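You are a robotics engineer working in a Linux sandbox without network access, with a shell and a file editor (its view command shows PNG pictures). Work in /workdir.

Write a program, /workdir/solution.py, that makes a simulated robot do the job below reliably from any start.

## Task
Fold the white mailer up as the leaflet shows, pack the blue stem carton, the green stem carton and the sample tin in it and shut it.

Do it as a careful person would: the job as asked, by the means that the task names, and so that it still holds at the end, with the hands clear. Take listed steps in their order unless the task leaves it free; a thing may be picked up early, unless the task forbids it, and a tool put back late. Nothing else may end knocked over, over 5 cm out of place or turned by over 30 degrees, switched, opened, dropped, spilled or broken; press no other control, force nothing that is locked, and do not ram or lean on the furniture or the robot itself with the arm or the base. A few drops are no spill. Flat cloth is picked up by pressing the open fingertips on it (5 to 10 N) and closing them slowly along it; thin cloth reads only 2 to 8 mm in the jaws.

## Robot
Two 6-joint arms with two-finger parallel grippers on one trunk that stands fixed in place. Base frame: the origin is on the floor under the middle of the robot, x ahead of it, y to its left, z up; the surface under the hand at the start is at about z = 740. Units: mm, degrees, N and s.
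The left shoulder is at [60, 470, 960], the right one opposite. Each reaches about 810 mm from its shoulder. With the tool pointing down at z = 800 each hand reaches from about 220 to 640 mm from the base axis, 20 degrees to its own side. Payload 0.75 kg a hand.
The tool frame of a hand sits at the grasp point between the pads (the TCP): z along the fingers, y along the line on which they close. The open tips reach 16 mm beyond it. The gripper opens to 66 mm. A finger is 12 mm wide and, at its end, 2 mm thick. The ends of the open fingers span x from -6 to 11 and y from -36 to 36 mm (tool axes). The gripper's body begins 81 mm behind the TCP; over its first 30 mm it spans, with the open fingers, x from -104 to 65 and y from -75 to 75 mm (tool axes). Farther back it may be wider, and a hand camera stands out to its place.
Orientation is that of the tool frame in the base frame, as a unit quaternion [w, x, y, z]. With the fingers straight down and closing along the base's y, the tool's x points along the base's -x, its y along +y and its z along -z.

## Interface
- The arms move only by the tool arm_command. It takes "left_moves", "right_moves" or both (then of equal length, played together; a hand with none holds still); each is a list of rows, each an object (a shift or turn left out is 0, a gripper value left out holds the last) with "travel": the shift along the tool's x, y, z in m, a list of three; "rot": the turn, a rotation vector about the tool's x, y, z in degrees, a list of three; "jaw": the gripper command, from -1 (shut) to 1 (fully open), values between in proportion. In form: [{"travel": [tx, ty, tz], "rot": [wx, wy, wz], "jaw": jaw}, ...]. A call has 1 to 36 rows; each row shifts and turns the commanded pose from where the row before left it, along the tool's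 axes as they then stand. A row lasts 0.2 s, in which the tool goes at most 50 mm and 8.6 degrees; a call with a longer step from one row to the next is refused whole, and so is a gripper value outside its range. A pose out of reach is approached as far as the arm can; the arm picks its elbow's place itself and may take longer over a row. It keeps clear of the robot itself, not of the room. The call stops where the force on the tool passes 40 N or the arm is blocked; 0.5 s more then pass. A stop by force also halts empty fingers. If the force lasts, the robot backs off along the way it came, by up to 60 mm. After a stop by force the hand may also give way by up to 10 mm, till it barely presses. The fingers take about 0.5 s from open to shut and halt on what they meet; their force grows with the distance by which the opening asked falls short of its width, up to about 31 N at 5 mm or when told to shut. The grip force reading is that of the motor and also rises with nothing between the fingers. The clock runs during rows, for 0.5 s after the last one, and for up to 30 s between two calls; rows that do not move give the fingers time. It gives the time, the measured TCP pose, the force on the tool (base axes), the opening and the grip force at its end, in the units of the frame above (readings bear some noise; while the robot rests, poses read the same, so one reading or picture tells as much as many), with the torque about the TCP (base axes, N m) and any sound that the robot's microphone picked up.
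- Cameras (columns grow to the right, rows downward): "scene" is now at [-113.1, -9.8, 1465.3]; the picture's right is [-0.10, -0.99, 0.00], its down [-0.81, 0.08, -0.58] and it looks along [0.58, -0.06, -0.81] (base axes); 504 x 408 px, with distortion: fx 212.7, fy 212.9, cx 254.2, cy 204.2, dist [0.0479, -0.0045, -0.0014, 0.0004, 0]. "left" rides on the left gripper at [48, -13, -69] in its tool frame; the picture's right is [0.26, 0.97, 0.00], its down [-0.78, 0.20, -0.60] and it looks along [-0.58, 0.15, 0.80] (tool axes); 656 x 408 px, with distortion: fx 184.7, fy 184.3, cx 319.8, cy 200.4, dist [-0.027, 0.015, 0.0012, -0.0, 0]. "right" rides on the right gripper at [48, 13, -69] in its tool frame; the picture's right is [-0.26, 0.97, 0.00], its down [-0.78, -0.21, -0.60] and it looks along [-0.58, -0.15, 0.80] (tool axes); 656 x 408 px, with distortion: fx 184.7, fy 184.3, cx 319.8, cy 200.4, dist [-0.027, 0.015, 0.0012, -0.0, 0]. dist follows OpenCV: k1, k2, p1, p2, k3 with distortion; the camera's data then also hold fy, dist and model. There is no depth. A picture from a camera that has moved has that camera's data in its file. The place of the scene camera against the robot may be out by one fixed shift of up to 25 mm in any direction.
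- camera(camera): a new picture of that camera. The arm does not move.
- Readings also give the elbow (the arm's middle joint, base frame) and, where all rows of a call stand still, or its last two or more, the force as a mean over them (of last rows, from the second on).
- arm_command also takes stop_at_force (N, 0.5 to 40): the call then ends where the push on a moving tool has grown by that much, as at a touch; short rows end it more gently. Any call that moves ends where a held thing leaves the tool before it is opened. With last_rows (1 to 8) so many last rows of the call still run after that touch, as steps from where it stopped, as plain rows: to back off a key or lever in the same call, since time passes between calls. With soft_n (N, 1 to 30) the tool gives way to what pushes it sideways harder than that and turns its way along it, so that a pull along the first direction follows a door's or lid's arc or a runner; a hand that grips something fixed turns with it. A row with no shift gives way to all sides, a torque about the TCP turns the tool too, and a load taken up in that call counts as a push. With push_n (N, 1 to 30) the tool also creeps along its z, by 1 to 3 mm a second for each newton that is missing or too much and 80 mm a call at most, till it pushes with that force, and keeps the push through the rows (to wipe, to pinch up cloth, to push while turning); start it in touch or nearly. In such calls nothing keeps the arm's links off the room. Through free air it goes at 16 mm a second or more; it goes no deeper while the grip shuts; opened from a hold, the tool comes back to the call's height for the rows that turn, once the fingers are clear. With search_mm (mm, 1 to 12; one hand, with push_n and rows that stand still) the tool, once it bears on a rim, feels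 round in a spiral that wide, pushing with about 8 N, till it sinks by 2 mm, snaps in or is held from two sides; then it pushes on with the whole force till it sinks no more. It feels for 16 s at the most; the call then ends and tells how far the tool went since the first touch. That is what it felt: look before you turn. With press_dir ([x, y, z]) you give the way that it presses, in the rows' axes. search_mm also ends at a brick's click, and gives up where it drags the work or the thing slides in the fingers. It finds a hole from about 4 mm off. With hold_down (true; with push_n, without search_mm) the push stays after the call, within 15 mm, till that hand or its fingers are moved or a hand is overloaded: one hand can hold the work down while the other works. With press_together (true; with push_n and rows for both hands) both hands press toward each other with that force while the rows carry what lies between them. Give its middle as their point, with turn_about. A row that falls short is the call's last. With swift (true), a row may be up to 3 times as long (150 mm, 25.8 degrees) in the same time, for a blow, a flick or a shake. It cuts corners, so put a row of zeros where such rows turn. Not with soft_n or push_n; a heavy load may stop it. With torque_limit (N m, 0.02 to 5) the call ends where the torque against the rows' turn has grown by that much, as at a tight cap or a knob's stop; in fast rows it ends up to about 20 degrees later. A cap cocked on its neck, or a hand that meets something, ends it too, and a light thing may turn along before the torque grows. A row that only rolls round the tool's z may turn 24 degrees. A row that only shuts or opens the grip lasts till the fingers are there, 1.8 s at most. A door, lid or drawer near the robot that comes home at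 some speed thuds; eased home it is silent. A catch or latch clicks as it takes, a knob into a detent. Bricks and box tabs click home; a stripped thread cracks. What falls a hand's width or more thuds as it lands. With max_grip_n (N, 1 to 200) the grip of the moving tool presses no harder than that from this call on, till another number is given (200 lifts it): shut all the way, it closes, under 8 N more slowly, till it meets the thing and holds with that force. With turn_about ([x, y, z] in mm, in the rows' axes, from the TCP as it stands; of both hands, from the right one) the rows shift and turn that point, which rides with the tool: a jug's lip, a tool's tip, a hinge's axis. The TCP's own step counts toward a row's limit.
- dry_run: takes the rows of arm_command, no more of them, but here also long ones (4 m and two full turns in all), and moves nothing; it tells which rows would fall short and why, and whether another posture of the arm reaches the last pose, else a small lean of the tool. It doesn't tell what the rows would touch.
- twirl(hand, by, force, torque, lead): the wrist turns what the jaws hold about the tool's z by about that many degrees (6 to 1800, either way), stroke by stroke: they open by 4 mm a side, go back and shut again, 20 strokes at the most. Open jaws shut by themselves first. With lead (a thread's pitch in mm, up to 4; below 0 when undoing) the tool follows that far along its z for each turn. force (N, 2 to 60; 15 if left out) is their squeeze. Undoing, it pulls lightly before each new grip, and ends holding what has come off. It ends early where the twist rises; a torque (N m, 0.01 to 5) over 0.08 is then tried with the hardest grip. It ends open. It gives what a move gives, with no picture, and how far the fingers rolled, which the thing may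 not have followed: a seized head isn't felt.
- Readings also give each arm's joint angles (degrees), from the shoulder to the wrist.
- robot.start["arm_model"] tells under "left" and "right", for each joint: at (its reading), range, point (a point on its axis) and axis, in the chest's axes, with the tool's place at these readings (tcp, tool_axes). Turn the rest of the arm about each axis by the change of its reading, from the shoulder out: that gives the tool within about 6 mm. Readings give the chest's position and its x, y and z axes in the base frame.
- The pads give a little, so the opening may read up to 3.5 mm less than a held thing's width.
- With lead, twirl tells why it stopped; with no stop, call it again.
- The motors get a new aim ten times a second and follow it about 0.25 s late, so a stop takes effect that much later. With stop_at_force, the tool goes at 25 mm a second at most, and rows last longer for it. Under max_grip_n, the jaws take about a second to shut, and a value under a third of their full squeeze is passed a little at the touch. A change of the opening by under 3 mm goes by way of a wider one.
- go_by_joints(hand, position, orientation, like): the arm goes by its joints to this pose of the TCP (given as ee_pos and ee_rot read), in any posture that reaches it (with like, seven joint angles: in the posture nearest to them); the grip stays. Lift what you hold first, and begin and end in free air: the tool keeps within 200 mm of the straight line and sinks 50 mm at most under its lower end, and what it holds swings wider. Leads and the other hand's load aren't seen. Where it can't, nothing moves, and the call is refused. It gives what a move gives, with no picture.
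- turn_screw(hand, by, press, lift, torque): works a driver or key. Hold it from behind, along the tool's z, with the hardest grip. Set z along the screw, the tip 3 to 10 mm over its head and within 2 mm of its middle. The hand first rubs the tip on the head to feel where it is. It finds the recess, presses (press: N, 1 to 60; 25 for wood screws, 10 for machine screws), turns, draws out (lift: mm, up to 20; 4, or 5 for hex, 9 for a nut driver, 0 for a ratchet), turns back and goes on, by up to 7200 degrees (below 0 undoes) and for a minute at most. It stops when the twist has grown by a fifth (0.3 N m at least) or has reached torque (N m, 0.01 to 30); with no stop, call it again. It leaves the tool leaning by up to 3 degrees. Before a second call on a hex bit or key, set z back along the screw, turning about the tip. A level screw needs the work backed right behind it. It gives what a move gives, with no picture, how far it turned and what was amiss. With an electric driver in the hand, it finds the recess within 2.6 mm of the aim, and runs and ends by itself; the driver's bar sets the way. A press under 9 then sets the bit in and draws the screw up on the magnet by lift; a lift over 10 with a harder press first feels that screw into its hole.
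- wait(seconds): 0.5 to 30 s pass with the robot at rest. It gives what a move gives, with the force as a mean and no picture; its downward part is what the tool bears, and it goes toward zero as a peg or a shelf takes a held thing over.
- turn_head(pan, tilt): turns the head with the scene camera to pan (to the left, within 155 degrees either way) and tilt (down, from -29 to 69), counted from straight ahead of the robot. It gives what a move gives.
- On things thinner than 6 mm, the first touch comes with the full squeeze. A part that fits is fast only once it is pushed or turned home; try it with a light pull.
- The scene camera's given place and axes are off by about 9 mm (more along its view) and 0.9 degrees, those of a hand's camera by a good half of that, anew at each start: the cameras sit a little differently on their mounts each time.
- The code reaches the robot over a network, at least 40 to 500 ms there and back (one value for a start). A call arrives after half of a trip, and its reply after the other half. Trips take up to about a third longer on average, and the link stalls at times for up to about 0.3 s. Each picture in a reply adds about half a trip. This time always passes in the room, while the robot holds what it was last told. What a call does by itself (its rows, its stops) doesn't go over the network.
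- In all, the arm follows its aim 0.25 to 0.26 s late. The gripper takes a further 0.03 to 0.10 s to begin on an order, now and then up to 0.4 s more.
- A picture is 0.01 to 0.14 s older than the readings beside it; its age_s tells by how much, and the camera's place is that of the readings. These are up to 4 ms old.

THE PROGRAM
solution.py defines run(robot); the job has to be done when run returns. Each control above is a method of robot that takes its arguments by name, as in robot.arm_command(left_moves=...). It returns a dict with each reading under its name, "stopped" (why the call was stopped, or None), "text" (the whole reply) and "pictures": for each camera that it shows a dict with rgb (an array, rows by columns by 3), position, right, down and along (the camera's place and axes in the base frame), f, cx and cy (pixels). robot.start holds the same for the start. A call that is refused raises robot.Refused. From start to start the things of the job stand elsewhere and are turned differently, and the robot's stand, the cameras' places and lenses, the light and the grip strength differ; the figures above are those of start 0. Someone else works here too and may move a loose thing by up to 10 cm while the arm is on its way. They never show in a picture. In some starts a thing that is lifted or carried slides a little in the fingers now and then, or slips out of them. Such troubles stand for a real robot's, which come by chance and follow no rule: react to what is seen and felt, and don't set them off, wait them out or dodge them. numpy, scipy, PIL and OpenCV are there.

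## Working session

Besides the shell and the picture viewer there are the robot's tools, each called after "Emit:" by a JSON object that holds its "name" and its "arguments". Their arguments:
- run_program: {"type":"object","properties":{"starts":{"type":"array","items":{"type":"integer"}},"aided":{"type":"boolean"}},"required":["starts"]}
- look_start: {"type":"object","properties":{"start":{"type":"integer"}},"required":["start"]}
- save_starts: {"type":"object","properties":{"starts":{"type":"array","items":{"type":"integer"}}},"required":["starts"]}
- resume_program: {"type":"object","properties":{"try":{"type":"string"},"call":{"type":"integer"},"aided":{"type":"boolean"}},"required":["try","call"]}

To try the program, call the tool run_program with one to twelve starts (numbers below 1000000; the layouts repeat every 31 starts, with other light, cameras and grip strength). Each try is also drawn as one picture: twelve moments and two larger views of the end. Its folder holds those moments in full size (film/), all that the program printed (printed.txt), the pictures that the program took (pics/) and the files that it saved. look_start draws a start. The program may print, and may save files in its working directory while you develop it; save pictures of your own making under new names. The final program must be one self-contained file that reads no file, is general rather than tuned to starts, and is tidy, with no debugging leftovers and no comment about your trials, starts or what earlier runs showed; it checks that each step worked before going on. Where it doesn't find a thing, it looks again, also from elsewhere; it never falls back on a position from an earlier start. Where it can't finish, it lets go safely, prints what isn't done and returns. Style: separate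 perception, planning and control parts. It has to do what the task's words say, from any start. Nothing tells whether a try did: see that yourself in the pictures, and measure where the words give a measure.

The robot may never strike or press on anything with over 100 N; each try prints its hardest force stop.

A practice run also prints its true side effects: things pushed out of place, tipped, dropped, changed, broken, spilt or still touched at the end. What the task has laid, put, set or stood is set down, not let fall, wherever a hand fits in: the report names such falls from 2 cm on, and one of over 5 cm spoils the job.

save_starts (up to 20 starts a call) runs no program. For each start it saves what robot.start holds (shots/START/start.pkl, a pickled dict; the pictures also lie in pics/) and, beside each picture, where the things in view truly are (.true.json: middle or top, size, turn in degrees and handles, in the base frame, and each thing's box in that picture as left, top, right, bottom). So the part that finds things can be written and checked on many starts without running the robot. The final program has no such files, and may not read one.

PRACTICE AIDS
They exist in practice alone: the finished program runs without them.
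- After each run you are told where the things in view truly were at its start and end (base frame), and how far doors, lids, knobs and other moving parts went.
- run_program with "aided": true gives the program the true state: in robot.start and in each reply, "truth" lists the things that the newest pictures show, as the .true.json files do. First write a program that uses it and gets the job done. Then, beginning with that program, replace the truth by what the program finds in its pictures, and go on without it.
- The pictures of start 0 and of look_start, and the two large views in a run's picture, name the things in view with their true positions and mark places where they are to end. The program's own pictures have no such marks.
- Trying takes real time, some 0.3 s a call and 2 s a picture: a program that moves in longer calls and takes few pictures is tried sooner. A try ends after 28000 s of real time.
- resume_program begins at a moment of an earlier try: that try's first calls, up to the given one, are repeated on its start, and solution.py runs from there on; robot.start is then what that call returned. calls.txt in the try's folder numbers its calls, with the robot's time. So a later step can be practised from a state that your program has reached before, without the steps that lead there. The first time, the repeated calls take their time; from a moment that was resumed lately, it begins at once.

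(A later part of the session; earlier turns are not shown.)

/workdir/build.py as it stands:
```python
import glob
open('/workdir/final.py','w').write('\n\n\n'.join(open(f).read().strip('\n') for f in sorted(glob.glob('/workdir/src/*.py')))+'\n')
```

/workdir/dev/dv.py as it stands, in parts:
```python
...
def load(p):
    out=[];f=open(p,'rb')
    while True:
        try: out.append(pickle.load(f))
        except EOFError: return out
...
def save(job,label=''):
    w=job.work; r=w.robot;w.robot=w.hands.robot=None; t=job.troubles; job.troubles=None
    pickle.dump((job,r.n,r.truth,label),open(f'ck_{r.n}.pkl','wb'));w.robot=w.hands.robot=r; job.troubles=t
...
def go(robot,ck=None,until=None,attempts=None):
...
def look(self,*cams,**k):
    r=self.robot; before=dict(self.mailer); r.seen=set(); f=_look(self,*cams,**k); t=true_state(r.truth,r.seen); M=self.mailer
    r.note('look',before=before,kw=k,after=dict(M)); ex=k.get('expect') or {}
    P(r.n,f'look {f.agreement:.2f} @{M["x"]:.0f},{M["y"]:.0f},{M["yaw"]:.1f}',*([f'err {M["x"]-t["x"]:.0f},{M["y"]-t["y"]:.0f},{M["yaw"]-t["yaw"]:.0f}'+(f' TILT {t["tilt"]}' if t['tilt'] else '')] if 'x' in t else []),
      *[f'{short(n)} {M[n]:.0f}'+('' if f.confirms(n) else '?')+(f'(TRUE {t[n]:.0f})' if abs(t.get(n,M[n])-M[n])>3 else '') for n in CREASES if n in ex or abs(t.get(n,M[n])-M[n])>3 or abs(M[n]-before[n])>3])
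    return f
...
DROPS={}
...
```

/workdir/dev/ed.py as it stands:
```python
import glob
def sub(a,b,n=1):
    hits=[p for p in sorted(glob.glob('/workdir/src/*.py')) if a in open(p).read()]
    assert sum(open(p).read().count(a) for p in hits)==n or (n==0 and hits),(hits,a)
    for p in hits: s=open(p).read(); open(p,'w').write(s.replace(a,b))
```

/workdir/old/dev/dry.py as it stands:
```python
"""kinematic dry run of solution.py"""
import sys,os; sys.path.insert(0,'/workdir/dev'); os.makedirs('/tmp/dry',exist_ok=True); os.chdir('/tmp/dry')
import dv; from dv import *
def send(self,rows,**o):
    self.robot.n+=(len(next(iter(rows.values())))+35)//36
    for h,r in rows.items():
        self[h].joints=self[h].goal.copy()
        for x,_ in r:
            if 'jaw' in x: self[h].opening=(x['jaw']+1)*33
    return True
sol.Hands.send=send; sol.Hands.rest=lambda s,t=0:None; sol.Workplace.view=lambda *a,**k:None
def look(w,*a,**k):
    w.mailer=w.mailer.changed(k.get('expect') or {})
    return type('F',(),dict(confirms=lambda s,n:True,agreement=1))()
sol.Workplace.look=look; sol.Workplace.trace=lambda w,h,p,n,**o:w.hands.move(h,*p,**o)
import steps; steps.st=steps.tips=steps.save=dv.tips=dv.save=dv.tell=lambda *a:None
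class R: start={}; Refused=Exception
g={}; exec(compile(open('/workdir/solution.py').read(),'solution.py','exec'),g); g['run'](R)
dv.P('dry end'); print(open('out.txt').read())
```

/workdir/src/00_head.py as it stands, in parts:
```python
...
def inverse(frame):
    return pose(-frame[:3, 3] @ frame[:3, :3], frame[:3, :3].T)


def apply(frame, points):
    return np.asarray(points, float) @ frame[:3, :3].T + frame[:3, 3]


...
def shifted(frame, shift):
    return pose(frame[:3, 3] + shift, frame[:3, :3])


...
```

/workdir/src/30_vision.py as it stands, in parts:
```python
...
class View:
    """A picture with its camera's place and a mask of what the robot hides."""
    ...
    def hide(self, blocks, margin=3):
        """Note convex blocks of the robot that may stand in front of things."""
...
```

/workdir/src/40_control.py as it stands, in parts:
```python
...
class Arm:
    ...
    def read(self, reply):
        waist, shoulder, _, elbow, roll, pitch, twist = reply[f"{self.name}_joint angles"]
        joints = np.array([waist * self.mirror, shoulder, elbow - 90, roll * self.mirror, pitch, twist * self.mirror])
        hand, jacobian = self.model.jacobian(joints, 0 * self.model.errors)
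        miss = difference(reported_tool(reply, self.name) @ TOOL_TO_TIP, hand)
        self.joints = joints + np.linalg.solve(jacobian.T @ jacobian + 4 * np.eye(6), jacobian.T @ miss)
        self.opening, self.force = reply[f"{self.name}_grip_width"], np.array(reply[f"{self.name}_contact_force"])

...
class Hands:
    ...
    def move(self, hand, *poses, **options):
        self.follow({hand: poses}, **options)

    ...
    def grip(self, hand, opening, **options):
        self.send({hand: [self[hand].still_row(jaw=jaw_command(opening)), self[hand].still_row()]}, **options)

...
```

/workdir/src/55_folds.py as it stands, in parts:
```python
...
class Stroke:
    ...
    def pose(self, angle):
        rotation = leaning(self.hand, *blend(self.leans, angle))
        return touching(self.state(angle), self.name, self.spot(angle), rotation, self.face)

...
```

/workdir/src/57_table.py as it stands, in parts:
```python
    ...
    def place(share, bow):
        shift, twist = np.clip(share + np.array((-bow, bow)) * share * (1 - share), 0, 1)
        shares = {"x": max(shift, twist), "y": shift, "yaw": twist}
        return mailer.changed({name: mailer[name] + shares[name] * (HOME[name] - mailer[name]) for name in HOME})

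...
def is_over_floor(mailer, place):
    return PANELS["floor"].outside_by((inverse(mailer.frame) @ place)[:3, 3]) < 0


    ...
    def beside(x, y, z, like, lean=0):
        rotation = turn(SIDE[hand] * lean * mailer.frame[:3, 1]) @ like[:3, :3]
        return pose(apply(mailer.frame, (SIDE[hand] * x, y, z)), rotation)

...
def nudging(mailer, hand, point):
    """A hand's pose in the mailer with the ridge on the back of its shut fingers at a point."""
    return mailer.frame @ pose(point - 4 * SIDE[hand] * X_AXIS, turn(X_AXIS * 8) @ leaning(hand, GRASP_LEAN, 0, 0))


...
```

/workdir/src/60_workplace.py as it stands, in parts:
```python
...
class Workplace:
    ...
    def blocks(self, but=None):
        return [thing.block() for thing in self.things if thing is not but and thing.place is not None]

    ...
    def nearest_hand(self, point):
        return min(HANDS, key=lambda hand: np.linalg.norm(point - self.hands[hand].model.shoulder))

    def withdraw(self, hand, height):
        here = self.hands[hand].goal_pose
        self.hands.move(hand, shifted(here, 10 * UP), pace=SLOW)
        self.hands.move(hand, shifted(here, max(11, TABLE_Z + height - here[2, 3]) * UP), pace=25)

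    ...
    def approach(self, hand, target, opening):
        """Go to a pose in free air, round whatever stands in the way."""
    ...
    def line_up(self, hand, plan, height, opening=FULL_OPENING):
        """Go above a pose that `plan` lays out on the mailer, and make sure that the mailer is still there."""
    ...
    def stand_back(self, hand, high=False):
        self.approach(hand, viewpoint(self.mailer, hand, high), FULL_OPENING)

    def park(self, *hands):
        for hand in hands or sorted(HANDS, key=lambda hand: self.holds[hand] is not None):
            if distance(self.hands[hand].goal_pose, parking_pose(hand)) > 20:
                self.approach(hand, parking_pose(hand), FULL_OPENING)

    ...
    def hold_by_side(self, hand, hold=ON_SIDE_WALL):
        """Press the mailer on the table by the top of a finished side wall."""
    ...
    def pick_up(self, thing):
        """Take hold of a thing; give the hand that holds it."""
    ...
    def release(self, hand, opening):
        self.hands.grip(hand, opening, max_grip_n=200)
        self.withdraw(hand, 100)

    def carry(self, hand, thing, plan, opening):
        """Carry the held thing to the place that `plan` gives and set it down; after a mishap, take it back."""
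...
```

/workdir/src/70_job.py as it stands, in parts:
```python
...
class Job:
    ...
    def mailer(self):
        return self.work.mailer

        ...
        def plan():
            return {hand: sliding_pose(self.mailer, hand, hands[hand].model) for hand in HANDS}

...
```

```bash
cd /workdir/dev && python3 - <<'E'
from ed import sub
sub('''                opening = thing.width + (8 if is_over_floor(self.mailer, thing.place) else 22)
                self.hands.move(hand, shifted(grasp, (thing.height + 8) * UP), opening=opening)
''','''                self.hands.move(hand, shifted(grasp, (thing.height + 8) * UP), opening=thing.width + 22)
''')
sub('''                        return hand
                self.release(hand, opening)
''','''                        return hand
                self.release(hand, thing.width + 22)
''')
sub('''    if is_over_floor(mailer, start):
        return [beside(x, y, high, start), beside(end_x, end_y, high, end)]
''','')
sub('''def lies_clear_inside(mailer, thing):''','''def on_top_of(mailer, hand, thing, place):
    """A hand's pose with its shut fingertips on a thing that lies at a place in the mailer."""
    middle = (inverse(mailer.frame) @ place)[:3, 3]
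    return nudging(mailer, hand, middle + (SIDE[hand] * thing.length / 5, 0, thing.height))


def lies_clear_inside(mailer, thing):''')
sub('''        self.spot(hand, thing, place[:3, 3], place[2, 3])
''','''        self.spot(hand, thing, place[:3, 3], place[2, 3])

    def draw_along(self, hand, thing, plan):
        """Draw a thing to its place under the fingertips, since in the mailer there is no room to grip it."""
        self.stand_back(hand)
        self.hold_by_side(OTHER[hand], BESIDE_LID)
        seen, place, thing.place = thing.place, plan(), None
        self.approach(hand, shifted(on_top_of(self.mailer, hand, thing, seen), 75 * UP), FULL_OPENING)
        if self.spot(hand, thing, place[:3, 3], place[2, 3]):
            start, end = (on_top_of(self.mailer, hand, thing, each) for each in (thing.place, place))
            self.hands.grip(hand, 0)
            self.hands.move(hand, shifted(start, 7 * UP))
            self.hands.move(hand, start, end, pace=3, push=-6 * UP)
            self.withdraw(hand, 100)
            self.hands.grip(hand, FULL_OPENING)
            self.look(hand, "scene")
            self.spot(hand, thing, place[:3, 3], place[2, 3])
''')
sub('''        work.park(OTHER[work.nearest_hand(thing.place[:3, 3])])
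        hand = work.pick_up(thing)
        work.look("scene")
        first, second, _ = work.things
        if thing.is_round:
            x, y, _ = apply(inverse(self.mailer.frame), (first.place + second.place)[:3, 3] / 2)
            spot = np.clip(x, -20, 20), np.clip(y, 0, 8), HALF_THICK + first.height
        else:
            spot = 0, 2 if thing is first else -8, HALF_THICK
        work.carry(hand, thing, lambda: self.mailer.frame @ pose(spot), thing.width + 5)
        work.look(hand, "scene")
''','''        spot = packing_spot(self.mailer, thing, work.things)
        if is_over_floor(self.mailer, thing.place):
            hand = "left" if (inverse(self.mailer.frame) @ thing.place)[0, 3] < 0 else "right"
            work.draw_along(hand, thing, lambda: self.mailer.frame @ pose(spot))
        else:
            work.park(OTHER[work.nearest_hand(thing.place[:3, 3])])
            hand = work.pick_up(thing)
            work.look("scene")
            work.carry(hand, thing, lambda: self.mailer.frame @ pose(spot), thing.width + 5)
            work.look(hand, "scene")
''')
sub('''        """The cartons go side by side on the floor, and the tin goes on top of them."""
        work = self.work
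''','''        work = self.work
''')
sub('''def on_top_of(mailer, hand, thing, place):''','''def packing_spot(mailer, thing, things):
    """Where in the mailer a thing is set down: the cartons on the floor, and the tin on top of them."""
    first, second, _ = things
    if not thing.is_round:
        return 0, 2 if thing is first else -8, HALF_THICK
    x, y, _ = apply(inverse(mailer.frame), (first.place + second.place)[:3, 3] / 2)
    return np.clip(x, -20, 20), np.clip(y, 0, 8), HALF_THICK + first.height


def on_top_of(mailer, hand, thing, place):''')
E
cd ..; cat > solution.py <<'E'
import sys; sys.path.insert(0,'/workdir/dev')
import dv; from dv import *
def run(robot):
    dv.DROPS.update(b=26,g=27,s=88)
    go(robot,ck=('085_start167',478),until='crease the tuck',attempts=3)
E
```

```text
(no output)
```

Emit:
{"name": "resume_program", "arguments": {"try": "085_start167", "call": 478, "aided": true}}

```text
start 167: the program ran to its end; ended at 1122 s after 77 calls; force stops 0; side effects: stem mailer right roll is still touched; sm long was dropped, not set down; blue stem carton was let fall 8 cm into its place; picture: runs/089_start167/film.png
truly, at the start (base frame, mm): white mailer middle [351.0, -87.0, 741.0], turned -65.0 degrees; blue stem carton middle [393.0, 169.0, 749.0], turned -14.0 degrees; white mailer inside top [354.0, -85.0, 743.0], turned -65.0 degrees; green stem carton middle [367.0, -424.0, 749.0], turned 25.0 degrees; sample tin middle [579.0, -274.0, 748.0], turned -68.0 degrees; white mailer right front ear middle [321.0, -221.0, 741.0], turned to -0.0 degrees (shut 90.0, open 0.0); white mailer left back ear middle [380.0, 48.0, 741.0], turned to 0.0 degrees (shut 90.0, open 0.0); white mailer left outer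 wall middle [299.0, 22.0, 741.0], turned to -0.0 degrees (shut 90.0, open 0.0); white mailer left wall top middle [285.0, 53.0, 741.0], turned to 0.0 degrees (shut 90.0, open 0.0); white mailer right inner wall middle [431.0, -258.0, 741.0], turned to 0.0 degrees (shut 90.0, open 0.0); white mailer left inner wall middle [270.0, 84.0, 741.0], turned to 0.0 degrees (shut 90.0, open 0.0); white mailer right wall top middle [416.0, -227.0, 741.0], turned to 0.0 degrees (shut 90.0, open 0.0); white mailer right outer wall middle [402.0, -195.0, 741.0], turned to -0.0 degrees (shut 90.0, open 0.0); white mailer left lid wing middle [461.0, 76.0, 741.0], turned to 0.0 degrees (shut 90.0, open 0.0); white mailer back wall middle [428.0, -50.0, 741.0], turned to -0.0 degrees (shut 90.0, open 0.0); white mailer left front ear middle [228.0, -24.0, 741.0], turned to -0.0 degrees (shut 90.0, open 0.0)
truly, at the end (base frame, mm): white mailer middle [376.0, -24.0, 743.0], turned -89.0 degrees; blue stem carton middle [380.0, 5.0, 754.0], turned -89.0 degrees; white mailer inside top [380.0, -24.0, 744.0], turned -89.0 degrees; green stem carton middle [367.0, -424.0, 749.0], turned 25.0 degrees; white mailer right wall top middle [378.0, -111.0, 805.0], turned to 86.7 degrees (shut 90.0, open 0.0); white mailer right outer wall middle [378.0, -114.0, 773.0], turned to 89.5 degrees (shut 90.0, open 0.0); white mailer right inner wall middle [377.0, -106.0, 774.0], turned to 92.6 degrees (shut 90.0, open 0.0); white mailer right back ear middle [411.0, -109.0, 774.0], turned to 89.6 degrees (shut 90.0, open 0.0); white mailer left wall top middle [375.0, 60.0, 808.0], turned to 80.0 degrees (shut 90.0, open 0.0); white mailer right front ear middle [347.0, -111.0, 772.0], turned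 to 89.5 degrees (shut 90.0, open 0.0); white mailer left inner wall middle [375.0, 56.0, 778.0], turned to 99.2 degrees (shut 90.0, open 0.0); white mailer left outer wall middle [375.0, 63.0, 776.0], turned to 89.6 degrees (shut 90.0, open 0.0); white mailer left back ear middle [408.0, 61.0, 777.0], turned to 89.4 degrees (shut 90.0, open 0.0); white mailer left front ear middle [344.0, 60.0, 775.0], turned to 89.5 degrees (shut 90.0, open 0.0); white mailer right lid wing middle [479.0, -125.0, 838.0], turned to -0.1 degrees (shut 90.0, open 0.0); white mailer back wall middle [434.0, -24.0, 774.0], turned to 83.4 degrees (shut 90.0, open 0.0)
truly, parts that move: white mailer right front ear turns from 90 (shut) to 0 (open) degrees: -0 at the start, -0 to 89.8 on the way, 89.5 at the end; white mailer left back ear turns from 90 (shut) to 0 (open) degrees: 0 at the start, 0 to 89.4 on the way, 89.4 at the end; white mailer left outer wall turns from 90 (shut) to 0 (open) degrees: -0 at the start, -0 to 89.6 on the way, 89.6 at the end; white mailer left wall top turns from 90 (shut) to 0 (open) degrees: 0 at the start, 0 to 80 on the way, 80 at the end; white mailer right inner wall turns from 90 (shut) to 0 (open) degrees: 0 at the start, 0 to 97.7 on the way, 92.6 at the end; white mailer left inner wall turns from 90 (shut) to 0 (open) degrees: 0 at the start, 0 to 99.3 on the way, 99.2 at the end; white mailer right wall top turns from 90 (shut) to 0 (open) degrees: 0 at the start, 0 to 86.7 on the way, 86.7 at the end; white mailer right outer wall turns from 90 (shut) to 0 (open) degrees: -0 at the start, -0 to 90.3 on the way, 89.5 at the end
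```

```bash
cd /workdir; grep -v "far -" runs/089_start167/out.txt | cut -c1-170
```

```text
# 478 pack the blue stem carton t980 real0
485 spot b 344,158,2 true 343,153,2 z749
491 look 0.90 @384,-16,-88.4 err 4,5,1 front 86(TRUE 89)
  DROP blue stem carton 26
503 look 0.81 @385,-16,-88.5 err 5,5,1
# 503 pack the blue stem carton t1021 real29
509 spot b 387,14,-88 true 384,8,-89 z752
517 look 0.78 @383,-16,-87.7 err 3,5,1
527 spot b NONE true 383,8,-89 z752
# 527 pack the blue stem carton t1068 real74
537 spot b 384,12,-88 true 381,5,-89 z752
545 look 0.87 @379,-19,-88.6 err 2,5,0 Rtop 82(TRUE 86) Rinner 96?(TRUE 93)
555 spot b NONE true 380,5,-89 z754 TILT 1
# 555 pack the blue stem carton t1122 real120
# 555 EXC StepFailed('3 attempts were not enough') ['dv.py:76', '70_job.py:69']
```

```bash
cd /workdir/dev; cat > /tmp/t4.py <<'E'
import sys; sys.path.insert(0,'/workdir/dev')
import dv; from dv import *
from PIL import Image
run=sys.argv[1]; ns=list(map(int,sys.argv[2:])); ims=[]
for n,k,r in load(f'/workdir/runs/{run}/log.pkl'):
    if n=='camera': pic=r['pictures'][k['camera']]
    if n=='note' and k['name']=='view' and k['n'] in ns:
        v=View(pic,k['camera'],k['spread'])
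        for h,(m,j,o) in k['arms'].items():
            b=m.blocks(j,o); v.hide(b[:4] if h==k['cam'] else b)
        print([a for a in vars(v)])
        im=pic['rgb'].copy(); mask=[x for x in vars(v).values() if isinstance(x,np.ndarray) and x.shape==im.shape[:2] and x.dtype in (np.uint8,bool)]
        im2=im.copy()
        if mask: im2[mask[0]>0]//=2
        ims.append(np.hstack([im,im2]))
Image.fromarray(np.vstack(ims)).save('/workdir/pics/m.png')
E
python3 /tmp/t4.py 089_start167 527; rm -f out.txt
```

```text
['rgb', 'shade', 'focal', 'centre', 'distortion', 'camera', 'reported', 'spread', 'robot_depth', 'filtered']
```

View /workdir/pics/m.png

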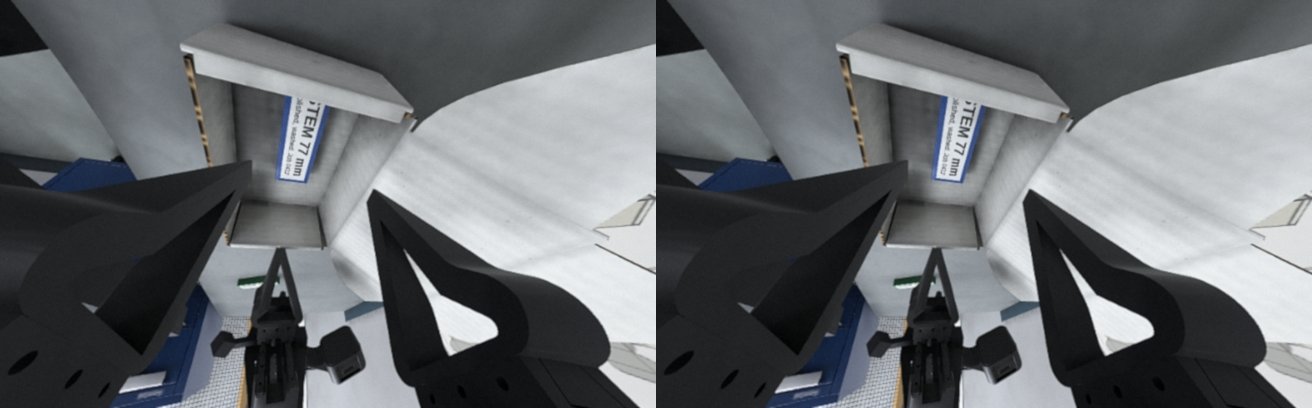

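```bash
cd /workdir/dev && python3 - <<'E'
from ed import sub
sub('''        self.stand_back(hand)
        self.hold_by_side(OTHER[hand], BESIDE_LID)
        seen, place, thing.place = thing.place, plan(), None
        self.approach(hand, shifted(on_top_of(self.mailer, hand, thing, seen), 75 * UP), FULL_OPENING)
''','''        self.park(OTHER[hand])
        place, thing.place = plan(), None
        self.approach(hand, nudging(self.mailer, hand, 100 * UP), FULL_OPENING)
''')
sub('''            self.withdraw(hand, 100)
            self.hands.grip(hand, FULL_OPENING)
            self.look(hand, "scene")
''','''            self.hands.move(hand, shifted(end, 10 * UP), nudging(self.mailer, hand, 100 * UP))
            self.hands.grip(hand, FULL_OPENING)
            self.look(hand, "scene")
''')
E
```

```text
(no output)
```

Emit:
{"name": "resume_program", "arguments": {"try": "085_start167", "call": 478, "aided": true}}

```text
start 167: the program ran to its end; ended at 1069 s after 47 calls; force stops 0; side effects: sm long was dropped, not set down; blue stem carton was let fall 8 cm into its place; picture: runs/090_start167/film.png
truly, at the start (base frame, mm): white mailer middle [351.0, -87.0, 741.0], turned -65.0 degrees; blue stem carton middle [393.0, 169.0, 749.0], turned -14.0 degrees; white mailer inside top [354.0, -85.0, 743.0], turned -65.0 degrees; green stem carton middle [367.0, -424.0, 749.0], turned 25.0 degrees; sample tin middle [579.0, -274.0, 748.0], turned -68.0 degrees; white mailer right front ear middle [321.0, -221.0, 741.0], turned to -0.0 degrees (shut 90.0, open 0.0); white mailer left back ear middle [380.0, 48.0, 741.0], turned to 0.0 degrees (shut 90.0, open 0.0); white mailer left outer wall middle [299.0, 22.0, 741.0],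 turned to -0.0 degrees (shut 90.0, open 0.0); white mailer left wall top middle [285.0, 53.0, 741.0], turned to 0.0 degrees (shut 90.0, open 0.0); white mailer right inner wall middle [431.0, -258.0, 741.0], turned to 0.0 degrees (shut 90.0, open 0.0); white mailer left inner wall middle [270.0, 84.0, 741.0], turned to 0.0 degrees (shut 90.0, open 0.0); white mailer right wall top middle [416.0, -227.0, 741.0], turned to 0.0 degrees (shut 90.0, open 0.0); white mailer right outer wall middle [402.0, -195.0, 741.0], turned to -0.0 degrees (shut 90.0, open 0.0); white mailer left lid wing middle [461.0, 76.0, 741.0], turned to 0.0 degrees (shut 90.0, open 0.0); white mailer back wall middle [428.0, -50.0, 741.0], turned to -0.0 degrees (shut 90.0, open 0.0); white mailer left front ear middle [228.0, -24.0, 741.0], turned to -0.0 degrees (shut 90.0, open 0.0)
truly, at the end (base frame, mm): white mailer middle [380.0, -21.0, 741.0], turned -89.0 degrees; blue stem carton middle [383.0, 6.0, 752.0], turned -88.0 degrees; white mailer inside top [384.0, -21.0, 743.0], turned -89.0 degrees; green stem carton middle [367.0, -424.0, 749.0], turned 25.0 degrees; sample tin middle [579.0, -274.0, 748.0], turned -68.0 degrees; white mailer right wall top middle [382.0, -106.0, 805.0], turned to 81.6 degrees (shut 90.0, open 0.0); white mailer front wall middle [325.0, -22.0, 773.0], turned to 89.3 degrees (shut 90.0, open 0.0); white mailer back wall middle [437.0, -20.0, 773.0], turned to 83.2 degrees (shut 90.0, open 0.0); white mailer left wall top middle [378.0, 64.0, 805.0], turned to 79.9 degrees (shut 90.0, open 0.0); white mailer lid middle [481.0, -19.0, 838.0], turned to -43.2 degrees (shut 90.0, open 0.0); white mailer right inner wall middle [381.0, -102.0, 775.0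], turned to 97.7 degrees (shut 90.0, open 0.0); white mailer left inner wall middle [378.0, 60.0, 775.0], turned to 99.3 degrees (shut 90.0, open 0.0); white mailer right outer wall middle [382.0, -110.0, 773.0], turned to 89.6 degrees (shut 90.0, open 0.0); white mailer right back ear middle [415.0, -105.0, 774.0], turned to 89.4 degrees (shut 90.0, open 0.0); white mailer left outer wall middle [378.0, 67.0, 773.0], turned to 89.6 degrees (shut 90.0, open 0.0); white mailer left back ear middle [412.0, 65.0, 774.0], turned to 89.4 degrees (shut 90.0, open 0.0)
truly, parts that move: white mailer right front ear turns from 90 (shut) to 0 (open) degrees: -0 at the start, -0 to 89.8 on the way, 89.5 at the end; white mailer left back ear turns from 90 (shut) to 0 (open) degrees: 0 at the start, 0 to 89.4 on the way, 89.4 at the end; white mailer left outer wall turns from 90 (shut) to 0 (open) degrees: -0 at the start, -0 to 89.6 on the way, 89.6 at the end; white mailer left wall top turns from 90 (shut) to 0 (open) degrees: 0 at the start, 0 to 79.9 on the way, 79.9 at the end; white mailer right inner wall turns from 90 (shut) to 0 (open) degrees: 0 at the start, 0 to 97.7 on the way, 97.7 at the end; white mailer left inner wall turns from 90 (shut) to 0 (open) degrees: 0 at the start, 0 to 99.3 on the way, 99.3 at the end; white mailer right wall top turns from 90 (shut) to 0 (open) degrees: 0 at the start, 0 to 81.6 on the way, 81.6 at the end; white mailer right outer wall turns from 90 (shut) to 0 (open) degrees: -0 at the start, -0 to 90.3 on the way, 89.6 at the end
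```

```bash
cd /workdir; grep -v "far -" runs/090_start167/out.txt | cut -c1-170
```

```text
# 478 pack the blue stem carton t980 real0
485 spot b 344,158,2 true 343,153,2 z749
491 look 0.90 @384,-17,-88.3 err 4,4,1 front 86(TRUE 89)
  DROP blue stem carton 26
503 look 0.82 @384,-17,-88.4 err 4,4,1
# 503 pack the blue stem carton t1021 real29
509 spot b 386,13,-88 true 383,6,-88 z752
514 spot b NONE true 383,6,-88 z752
# 514 pack the blue stem carton t1045 real45
520 spot b 385,13,-88 true 383,6,-88 z752
525 spot b NONE true 383,6,-88 z752
# 525 pack the blue stem carton t1069 real62
# 525 EXC StepFailed('3 attempts were not enough') ['dv.py:76', '70_job.py:69']
```

```bash
cd /workdir/dev; python3 /tmp/t4.py 090_start167 509 514; rm -f out.txt
```

```text
['rgb', 'shade', 'focal', 'centre', 'distortion', 'camera', 'reported', 'spread', 'robot_depth', 'filtered']
['rgb', 'shade', 'focal', 'centre', 'distortion', 'camera', 'reported', 'spread', 'robot_depth', 'filtered']
```

View /workdir/pics/m.png

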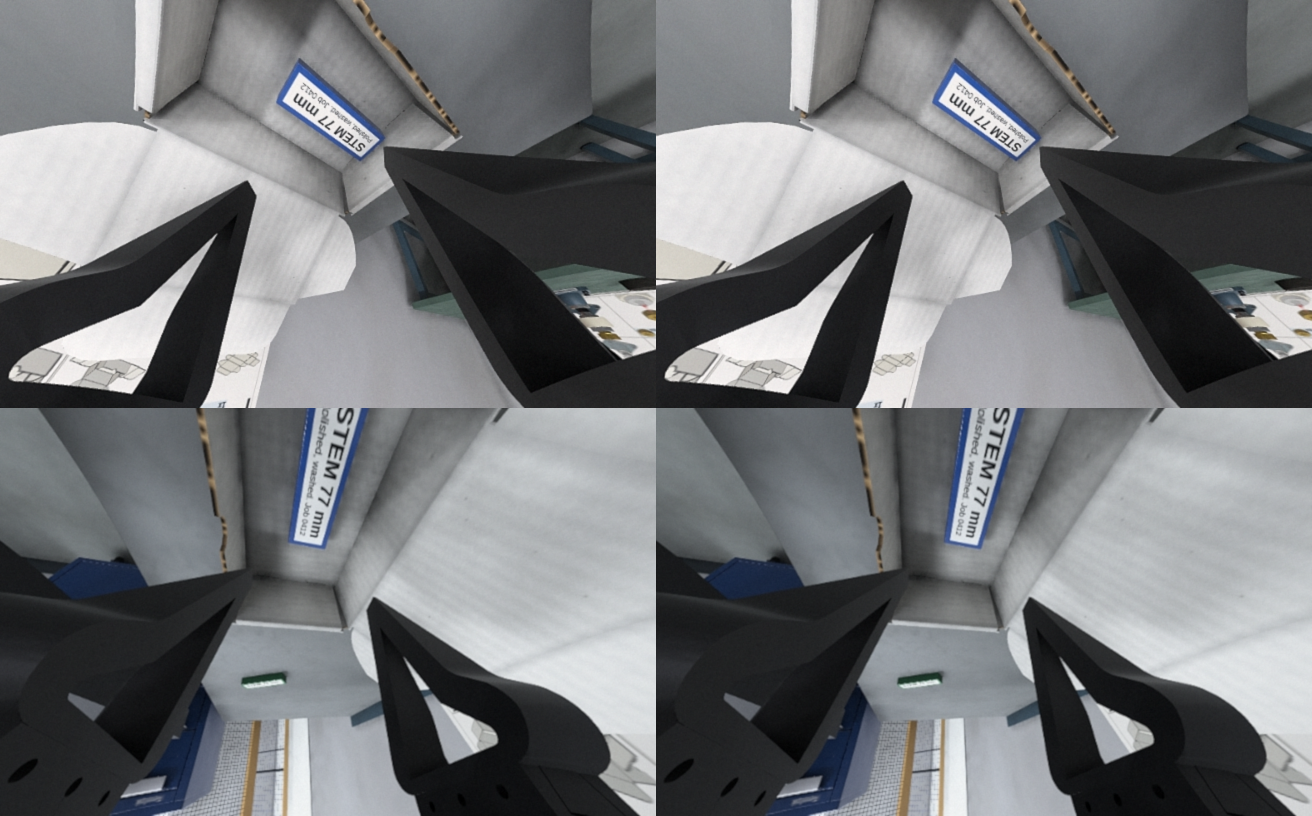

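```bash
cd /workdir/dev && python3 - <<'E'
import re
from ed import sub
p='../src/60_workplace.py'; s=open(p).read()
i=s.index('    def draw_along(')
s=s[:i]+'''    def draw_along(self, thing, goal):
        """Draw a thing to a spot in the mailer under the fingertips, since there is no room to grip it there."""
        x, y, _ = (inverse(self.mailer.frame) @ thing.place)[:3, 3]
        hand, thing.place = "left" if x < 0 else "right", None
        self.park(OTHER[hand])
        start = self.line_up(hand, lambda: nudging(self.mailer, hand, (x, y, goal[2] + thing.height)), 75, 0)
        end = nudging(self.mailer, hand, goal + thing.height * UP)
        self.hands.move(hand, shifted(start, 7 * UP))
        self.hands.move(hand, start, end, pace=3, push=-5 * UP)
        self.withdraw(hand, 100)
        self.hands.grip(hand, FULL_OPENING)
        self.look(hand, "scene")
        point = apply(self.mailer.frame, goal)
        self.spot(hand, thing, point, point[2])
'''
open(p,'w').write(s)
sub('''            hand = "left" if (inverse(self.mailer.frame) @ thing.place)[0, 3] < 0 else "right"
            work.draw_along(hand, thing, lambda: self.mailer.frame @ pose(spot))
''','''            work.draw_along(thing, spot)
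''')
sub('''def on_top_of(mailer, hand, thing, place):
    """A hand's pose with its shut fingertips on a thing that lies at a place in the mailer."""
    middle = (inverse(mailer.frame) @ place)[:3, 3]
    return nudging(mailer, hand, middle + (SIDE[hand] * thing.length / 5, 0, thing.height))


''','')
E
cd ..; sed -i 's/attempts=3/attempts=4/' solution.py
```

```text
(no output)
```

Emit:
{"name": "resume_program", "arguments": {"try": "085_start167", "call": 478, "aided": true}}

```text
start 167: the program ran to its end; ended at 1143 s after 94 calls; force stops 0; side effects: sm long was dropped, not set down; blue stem carton was let fall 8 cm into its place; picture: runs/091_start167/film.png
truly, at the start (base frame, mm): white mailer middle [351.0, -87.0, 741.0], turned -65.0 degrees; blue stem carton middle [393.0, 169.0, 749.0], turned -14.0 degrees; white mailer inside top [354.0, -85.0, 743.0], turned -65.0 degrees; green stem carton middle [367.0, -424.0, 749.0], turned 25.0 degrees; sample tin middle [579.0, -274.0, 748.0], turned -68.0 degrees; white mailer right front ear middle [321.0, -221.0, 741.0], turned to -0.0 degrees (shut 90.0, open 0.0); white mailer left back ear middle [380.0, 48.0, 741.0], turned to 0.0 degrees (shut 90.0, open 0.0); white mailer left outer wall middle [299.0, 22.0, 741.0], turned to -0.0 degrees (shut 90.0, open 0.0); white mailer left wall top middle [285.0, 53.0, 741.0], turned to 0.0 degrees (shut 90.0, open 0.0); white mailer right inner wall middle [431.0, -258.0, 741.0], turned to 0.0 degrees (shut 90.0, open 0.0); white mailer left inner wall middle [270.0, 84.0, 741.0], turned to 0.0 degrees (shut 90.0, open 0.0); white mailer right wall top middle [416.0, -227.0, 741.0], turned to 0.0 degrees (shut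 90.0, open 0.0); white mailer right outer wall middle [402.0, -195.0, 741.0], turned to -0.0 degrees (shut 90.0, open 0.0); white mailer left lid wing middle [461.0, 76.0, 741.0], turned to 0.0 degrees (shut 90.0, open 0.0); white mailer back wall middle [428.0, -50.0, 741.0], turned to -0.0 degrees (shut 90.0, open 0.0); white mailer left front ear middle [228.0, -24.0, 741.0], turned to -0.0 degrees (shut 90.0, open 0.0)
truly, at the end (base frame, mm): white mailer middle [386.0, -40.0, 741.0], turned -90.0 degrees; blue stem carton middle [390.0, -12.0, 752.0], turned -90.0 degrees; white mailer inside top [390.0, -40.0, 743.0], turned -90.0 degrees; green stem carton middle [367.0, -424.0, 749.0], turned 25.0 degrees; sample tin middle [579.0, -274.0, 748.0], turned -68.0 degrees; white mailer left wall top middle [386.0, 46.0, 805.0], turned to 80.1 degrees (shut 90.0, open 0.0); white mailer front wall middle [331.0, -39.0, 773.0], turned to 89.3 degrees (shut 90.0, open 0.0); white mailer lid middle [485.0, -40.0, 841.0], turned to -39.3 degrees (shut 90.0, open 0.0); white mailer left inner wall middle [386.0, 42.0, 775.0], turned to 99.1 degrees (shut 90.0, open 0.0); white mailer back wall middle [443.0, -40.0, 773.0], turned to 83.4 degrees (shut 90.0, open 0.0); white mailer left outer wall middle [386.0, 49.0, 773.0], turned to 89.6 degrees (shut 90.0, open 0.0); white mailer left back ear middle [420.0, 45.0, 774.0], turned to 89.4 degrees (shut 90.0, open 0.0); white mailer right wall top middle [385.0, -125.0, 805.0], turned to 84.8 degrees (shut 90.0, open 0.0); white mailer left lid wing middle [486.0, 60.0, 841.0], turned to -0.1 degrees (shut 90.0, open 0.0); white mailer right inner wall middle [385.0, -121.0, 774.0], turned to 94.6 degrees (shut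 90.0, open 0.0); white mailer right outer wall middle [385.0, -128.0, 773.0], turned to 89.6 degrees (shut 90.0, open 0.0)
truly, parts that move: white mailer right front ear turns from 90 (shut) to 0 (open) degrees: -0 at the start, -0 to 91.1 on the way, 89.5 at the end; white mailer left back ear turns from 90 (shut) to 0 (open) degrees: 0 at the start, 0 to 90.2 on the way, 89.4 at the end; white mailer left outer wall turns from 90 (shut) to 0 (open) degrees: -0 at the start, -0 to 90.4 on the way, 89.6 at the end; white mailer left wall top turns from 90 (shut) to 0 (open) degrees: 0 at the start, 0 to 80.1 on the way, 80.1 at the end; white mailer right inner wall turns from 90 (shut) to 0 (open) degrees: 0 at the start, 0 to 97.7 on the way, 94.6 at the end; white mailer left inner wall turns from 90 (shut) to 0 (open) degrees: 0 at the start, 0 to 99.3 on the way, 99.1 at the end; white mailer right wall top turns from 90 (shut) to 0 (open) degrees: 0 at the start, 0 to 84.8 on the way, 84.8 at the end; white mailer right outer wall turns from 90 (shut) to 0 (open) degrees: -0 at the start, -0 to 90.5 on the way, 89.6 at the end
```

```bash
cd /workdir; grep -v "far -" runs/091_start167/out.txt | cut -c1-170
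```

```text
# 478 pack the blue stem carton t980 real0
485 spot b 344,158,2 true 343,153,2 z749
491 look 0.91 @384,-16,-88.4 err 4,5,1 front 86(TRUE 89)
  DROP blue stem carton 26
503 look 0.82 @384,-16,-88.5 err 4,5,1
# 503 pack the blue stem carton t1021 real28
509 spot b 385,14,-88 true 382,7,-88 z752
515 look 0.83 @384,-16,-88.5 err 4,5,0
523 look 0.80 @391,-44,-87.8 err 4,5,0
524 spot b 389,-15,-88 true 389,-21,-87 z752
# 524 pack the blue stem carton t1053 real62
  RECENTRE 524 {x 390.9, y -43.5, yaw -87.8}
532 look 0.85 @390,-44,-87.3 err 3,5,1
541 look 0.83 @384,-11,-90.2 err 3,5,1 Rtop 81(TRUE 85)
549 look 0.89 @384,-12,-90.8 err 3,4,0 lid -43(TRUE -40) Rtop 81?(TRUE 85)
556 look 0.87 @384,-10,-91.0 err 3,5,-0 Rtop 81?(TRUE 85)
557 spot b 386,18,90 true 385,13,89 z752
# 557 pack the blue stem carton t1115 real108
563 look 0.77 @384,-11,-91.0 err 3,4,-0 Rtop 81(TRUE 85)
571 look 0.80 @389,-34,-90.4 err 3,6,-0
572 spot b 391,-7,-90 true 390,-12,-90 z752
# 572 pack the blue stem carton t1136 real135
# 572 EXC StepFailed('4 attempts were not enough') ['dv.py:76', '70_job.py:69']
```

```bash
cd /workdir/dev && python3 - <<'E'
from ed import sub
sub('''        self.park(OTHER[hand])
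        start = self.line_up(hand, lambda: nudging(self.mailer, hand, (x, y, goal[2] + thing.height)), 75, 0)
        end = nudging(self.mailer, hand, goal + thing.height * UP)
        self.hands.move(hand, shifted(start, 7 * UP))
        self.hands.move(hand, start, end, pace=3, push=-5 * UP)
        self.withdraw(hand, 100)
        self.hands.grip(hand, FULL_OPENING)
''','''        self.stand_back(hand)
        self.hold_by_side(OTHER[hand], BESIDE_LID)
        offset = np.array((SIDE[hand] * thing.length / 8, 0, thing.height))
        start, end = (nudging(self.mailer, hand, offset + spot) for spot in ((x, y, goal[2]), goal))
        self.approach(hand, shifted(start, 75 * UP), 0)
        self.hands.move(hand, shifted(start, 7 * UP))
        self.hands.move(hand, start, end, pace=3, push=-5 * UP)
        self.withdraw(hand, 100)
        self.stand_back(OTHER[hand])
        self.hands.grip(hand, FULL_OPENING)
''')
E
```

```text
(no output)
```

Emit:
{"name": "resume_program", "arguments": {"try": "085_start167", "call": 478, "aided": true}}

```text
start 167: the program ran to its end; ended at 1286 s after 183 calls; force stops 0; side effects: sm long was dropped, not set down; sm short was dropped, not set down; blue stem carton was let fall 8 cm into its place; green stem carton was let fall 8 cm into its place; picture: runs/092_start167/film.png
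truly, at the start (base frame, mm): white mailer middle [351.0, -87.0, 741.0], turned -65.0 degrees; blue stem carton middle [393.0, 169.0, 749.0], turned -14.0 degrees; white mailer inside top [354.0, -85.0, 743.0], turned -65.0 degrees; green stem carton middle [367.0, -424.0, 749.0], turned 25.0 degrees; sample tin middle [579.0, -274.0, 748.0], turned -68.0 degrees; white mailer right front ear middle [321.0, -221.0, 741.0], turned to -0.0 degrees (shut 90.0, open 0.0); white mailer left back ear middle [380.0, 48.0, 741.0], turned to 0.0 degrees (shut 90.0, open 0.0); white mailer left outer wall middle [299.0, 22.0, 741.0], turned to -0.0 degrees (shut 90.0, open 0.0); white mailer left wall top middle [285.0, 53.0, 741.0], turned to 0.0 degrees (shut 90.0, open 0.0); white mailer right inner wall middle [431.0, -258.0, 741.0], turned to 0.0 degrees (shut 90.0, open 0.0); white mailer left inner wall middle [270.0, 84.0, 741.0], turned to 0.0 degrees (shut 90.0, open 0.0); white mailer right wall top middle [416.0, -227.0, 741.0], turned to 0.0 degrees (shut 90.0, open 0.0); white mailer right outer wall middle [402.0, -195.0, 741.0], turned to -0.0 degrees (shut 90.0, open 0.0); white mailer left lid wing middle [461.0, 76.0, 741.0], turned to 0.0 degrees (shut 90.0, open 0.0); white mailer back wall middle [428.0, -50.0, 741.0], turned to -0.0 degrees (shut 90.0, open 0.0); white mailer left front ear middle [228.0, -24.0, 741.0], turned to -0.0 degrees (shut 90.0, open 0.0)
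truly, at the end (base frame, mm): white mailer middle [383.0, -20.0, 741.0], turned -89.0 degrees; blue stem carton middle [414.0, -22.0, 752.0], turned -92.0 degrees; white mailer inside top [387.0, -20.0, 743.0], turned -89.0 degrees; green stem carton middle [377.0, -26.0, 752.0], turned -90.0 degrees; sample tin middle [389.0, -25.0, 769.0], turned 61.0 degrees; white mailer lid middle [482.0, -19.0, 839.0], turned to -42.2 degrees (shut 90.0, open 0.0); white mailer right wall top middle [384.0, -105.0, 805.0], turned to 89.8 degrees (shut 90.0, open 0.0); white mailer back wall middle [440.0, -19.0, 773.0], turned to 84.1 degrees (shut 90.0, open 0.0); white mailer left wall top middle [382.0, 65.0, 804.0], turned to 91.0 degrees (shut 90.0, open 0.0); white mailer front wall middle [328.0, -21.0, 773.0], turned to 89.3 degrees (shut 90.0, open 0.0); white mailer right inner wall middle [384.0, -101.0, 774.0], turned to 89.5 degrees (shut 90.0, open 0.0); white mailer right back ear middle [417.0, -105.0, 774.0], turned to 89.4 degrees (shut 90.0, open 0.0); white mailer right outer wall middle [384.0, -108.0, 773.0], turned to 89.5 degrees (shut 90.0, open 0.0); white mailer left inner wall middle [382.0, 61.0, 773.0], turned to 88.4 degrees (shut 90.0, open 0.0); white mailer right front ear middle [353.0, -105.0, 772.0], turned to 89.5 degrees (shut 90.0, open 0.0); white mailer left back ear middle [415.0, 66.0, 774.0], turned to 89.4 degrees (shut 90.0, open 0.0)
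truly, parts that move: white mailer right front ear turns from 90 (shut) to 0 (open) degrees: -0 at the start, -0 to 89.8 on the way, 89.5 at the end; white mailer left back ear turns from 90 (shut) to 0 (open) degrees: 0 at the start, 0 to 89.5 on the way, 89.4 at the end; white mailer left outer wall turns from 90 (shut) to 0 (open) degrees: -0 at the start, -0 to 89.6 on the way, 89.5 at the end; white mailer left wall top turns from 90 (shut) to 0 (open) degrees: 0 at the start, 0 to 91 on the way, 91 at the end; white mailer right inner wall turns from 90 (shut) to 0 (open) degrees: 0 at the start, 0 to 97.7 on the way, 89.5 at the end; white mailer left inner wall turns from 90 (shut) to 0 (open) degrees: 0 at the start, 0 to 99.3 on the way, 88.4 at the end; white mailer right wall top turns from 90 (shut) to 0 (open) degrees: 0 at the start, 0 to 89.8 on the way, 89.8 at the end; white mailer right outer wall turns from 90 (shut) to 0 (open) degrees: -0 at the start, -0 to 90.3 on the way, 89.5 at the end
```

```bash
cd /workdir; grep -v "far -" runs/092_start167/out.txt | cut -c1-170
```

```text
# 478 pack the blue stem carton t980 real0
485 spot b 344,158,2 true 343,153,2 z749
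490 look 0.90 @384,-16,-88.3 err 4,5,1 front 86(TRUE 89)
  DROP blue stem carton 26
502 look 0.80 @384,-16,-88.5 err 4,5,1
# 502 pack the blue stem carton t1020 real36
508 spot b 385,13,-88 true 382,7,-88 z752
516 look 0.81 @383,-16,-87.6 err 3,5,1
536 look 0.81 @379,-20,-88.5 err 2,4,1 Rtop 82(TRUE 90) Rinner 97(TRUE 90)
537 spot b 388,-18,-88 true 386,-22,-87 z752
# 537 push the blue stem carton to the back t1084 real91
547 look 0.83 @387,-19,-89.6 err 2,5,0 Rtop 82(TRUE 90) Rinner 97(TRUE 90)
548 spot b 419,-22,86 true 417,-26,86 z752
# 548 pack the green stem carton t1101 real104
553 spot g 372,-420,26 true 367,-424,25 z749
560 look 0.89 @388,-20,-89.2 err 3,4,1 Rtop 82(TRUE 90) Rinner 97?(TRUE 90)
  DROP green stem carton 27
  >> 565 heard: thud
572 look 0.82 @387,-20,-89.2 err 2,4,1 Rtop 82(TRUE 90) Rinner 97(TRUE 90)
# 572 pack the green stem carton t1140 real135
578 spot g 382,-43,-88 true 378,-48,-90 z752
586 look 0.82 @387,-20,-89.3 err 2,4,1 Rtop 82(TRUE 90)
606 look 0.90 @386,-15,-88.3 err 3,5,1 Ltop 81(TRUE 91) Linner 98(TRUE 88) Rtop 82?(TRUE 90) Rinner 97?(TRUE 90)
607 spot g 380,-21,-89 true 378,-26,-90 z752
# 607 pack the sample tin t1202 real192
612 spot s 583,-269,0 true 579,-274,-68 z748
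617 look 0.94 @386,-16,-88.8 err 3,4,0 Rtop 82(TRUE 90) Rinner 97?(TRUE 90)
  DROP sample tin 88
631 look 0.92 @385,-15,-89.0 err 2,5,-0 Ltop 80(TRUE 91) Rtop 83(TRUE 90) Rinner 97?(TRUE 90)
# 631 pack the sample tin t1245 real226
637 spot s 394,-250,0 true 391,-255,3 z748
643 look 0.95 @386,-15,-89.0 err 3,5,0 Linner 97?(TRUE 88) Rtop 83(TRUE 90) Rinner 97?(TRUE 90)
650 look 0.95 @386,-15,-88.8 err 3,5,0 Ltop 81(TRUE 91) Linner 97?(TRUE 88) Rtop 83?(TRUE 90) Rinner 97?(TRUE 90)
659 spot s 391,-21,0 true 389,-25,61 z769
661 look 0.90 @386,-16,-88.9 err 3,4,0 Ltop 81(TRUE 91) Linner 98(TRUE 88) Rtop 83?(TRUE 90) Rinner 97?(TRUE 90)
# 661 UNTIL crease the tuck flap
```

```bash
cd /workdir/dev && timeout 500 python3 dry.py 3 2>&1 | tail -3; tail -2 out.txt; rm -f out.txt; cd ..; python3 build.py && cp final.py solution.py && awk 'length>120' solution.py | head; python3 -m pyflakes solution.py 2>&1 | head; python3 -c "import ast;ast.parse(open('solution.py').read())"; wc -l solution.py; cp -r src ck/src_093; cp solution.py ck/solution_093.py; grep -n "open(\|pickle\|truth\|print(" solution.py
```

```text
# 505 press the lid home t0 real29
# 533 ALL DONE t0 real32

python3.13: No module named pyflakes
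2579 solution.py
2184:                print(f"Trouble while trying to {what}: {trouble}")
2575:        print("The mailer is folded, packed and shut.")
2577:        print(f"Stopped: {trouble}. Not done: " + "; ".join(step[0] for step in steps) + ".")
tail: cannot open 'out.txt' for reading: No such file or directory
```

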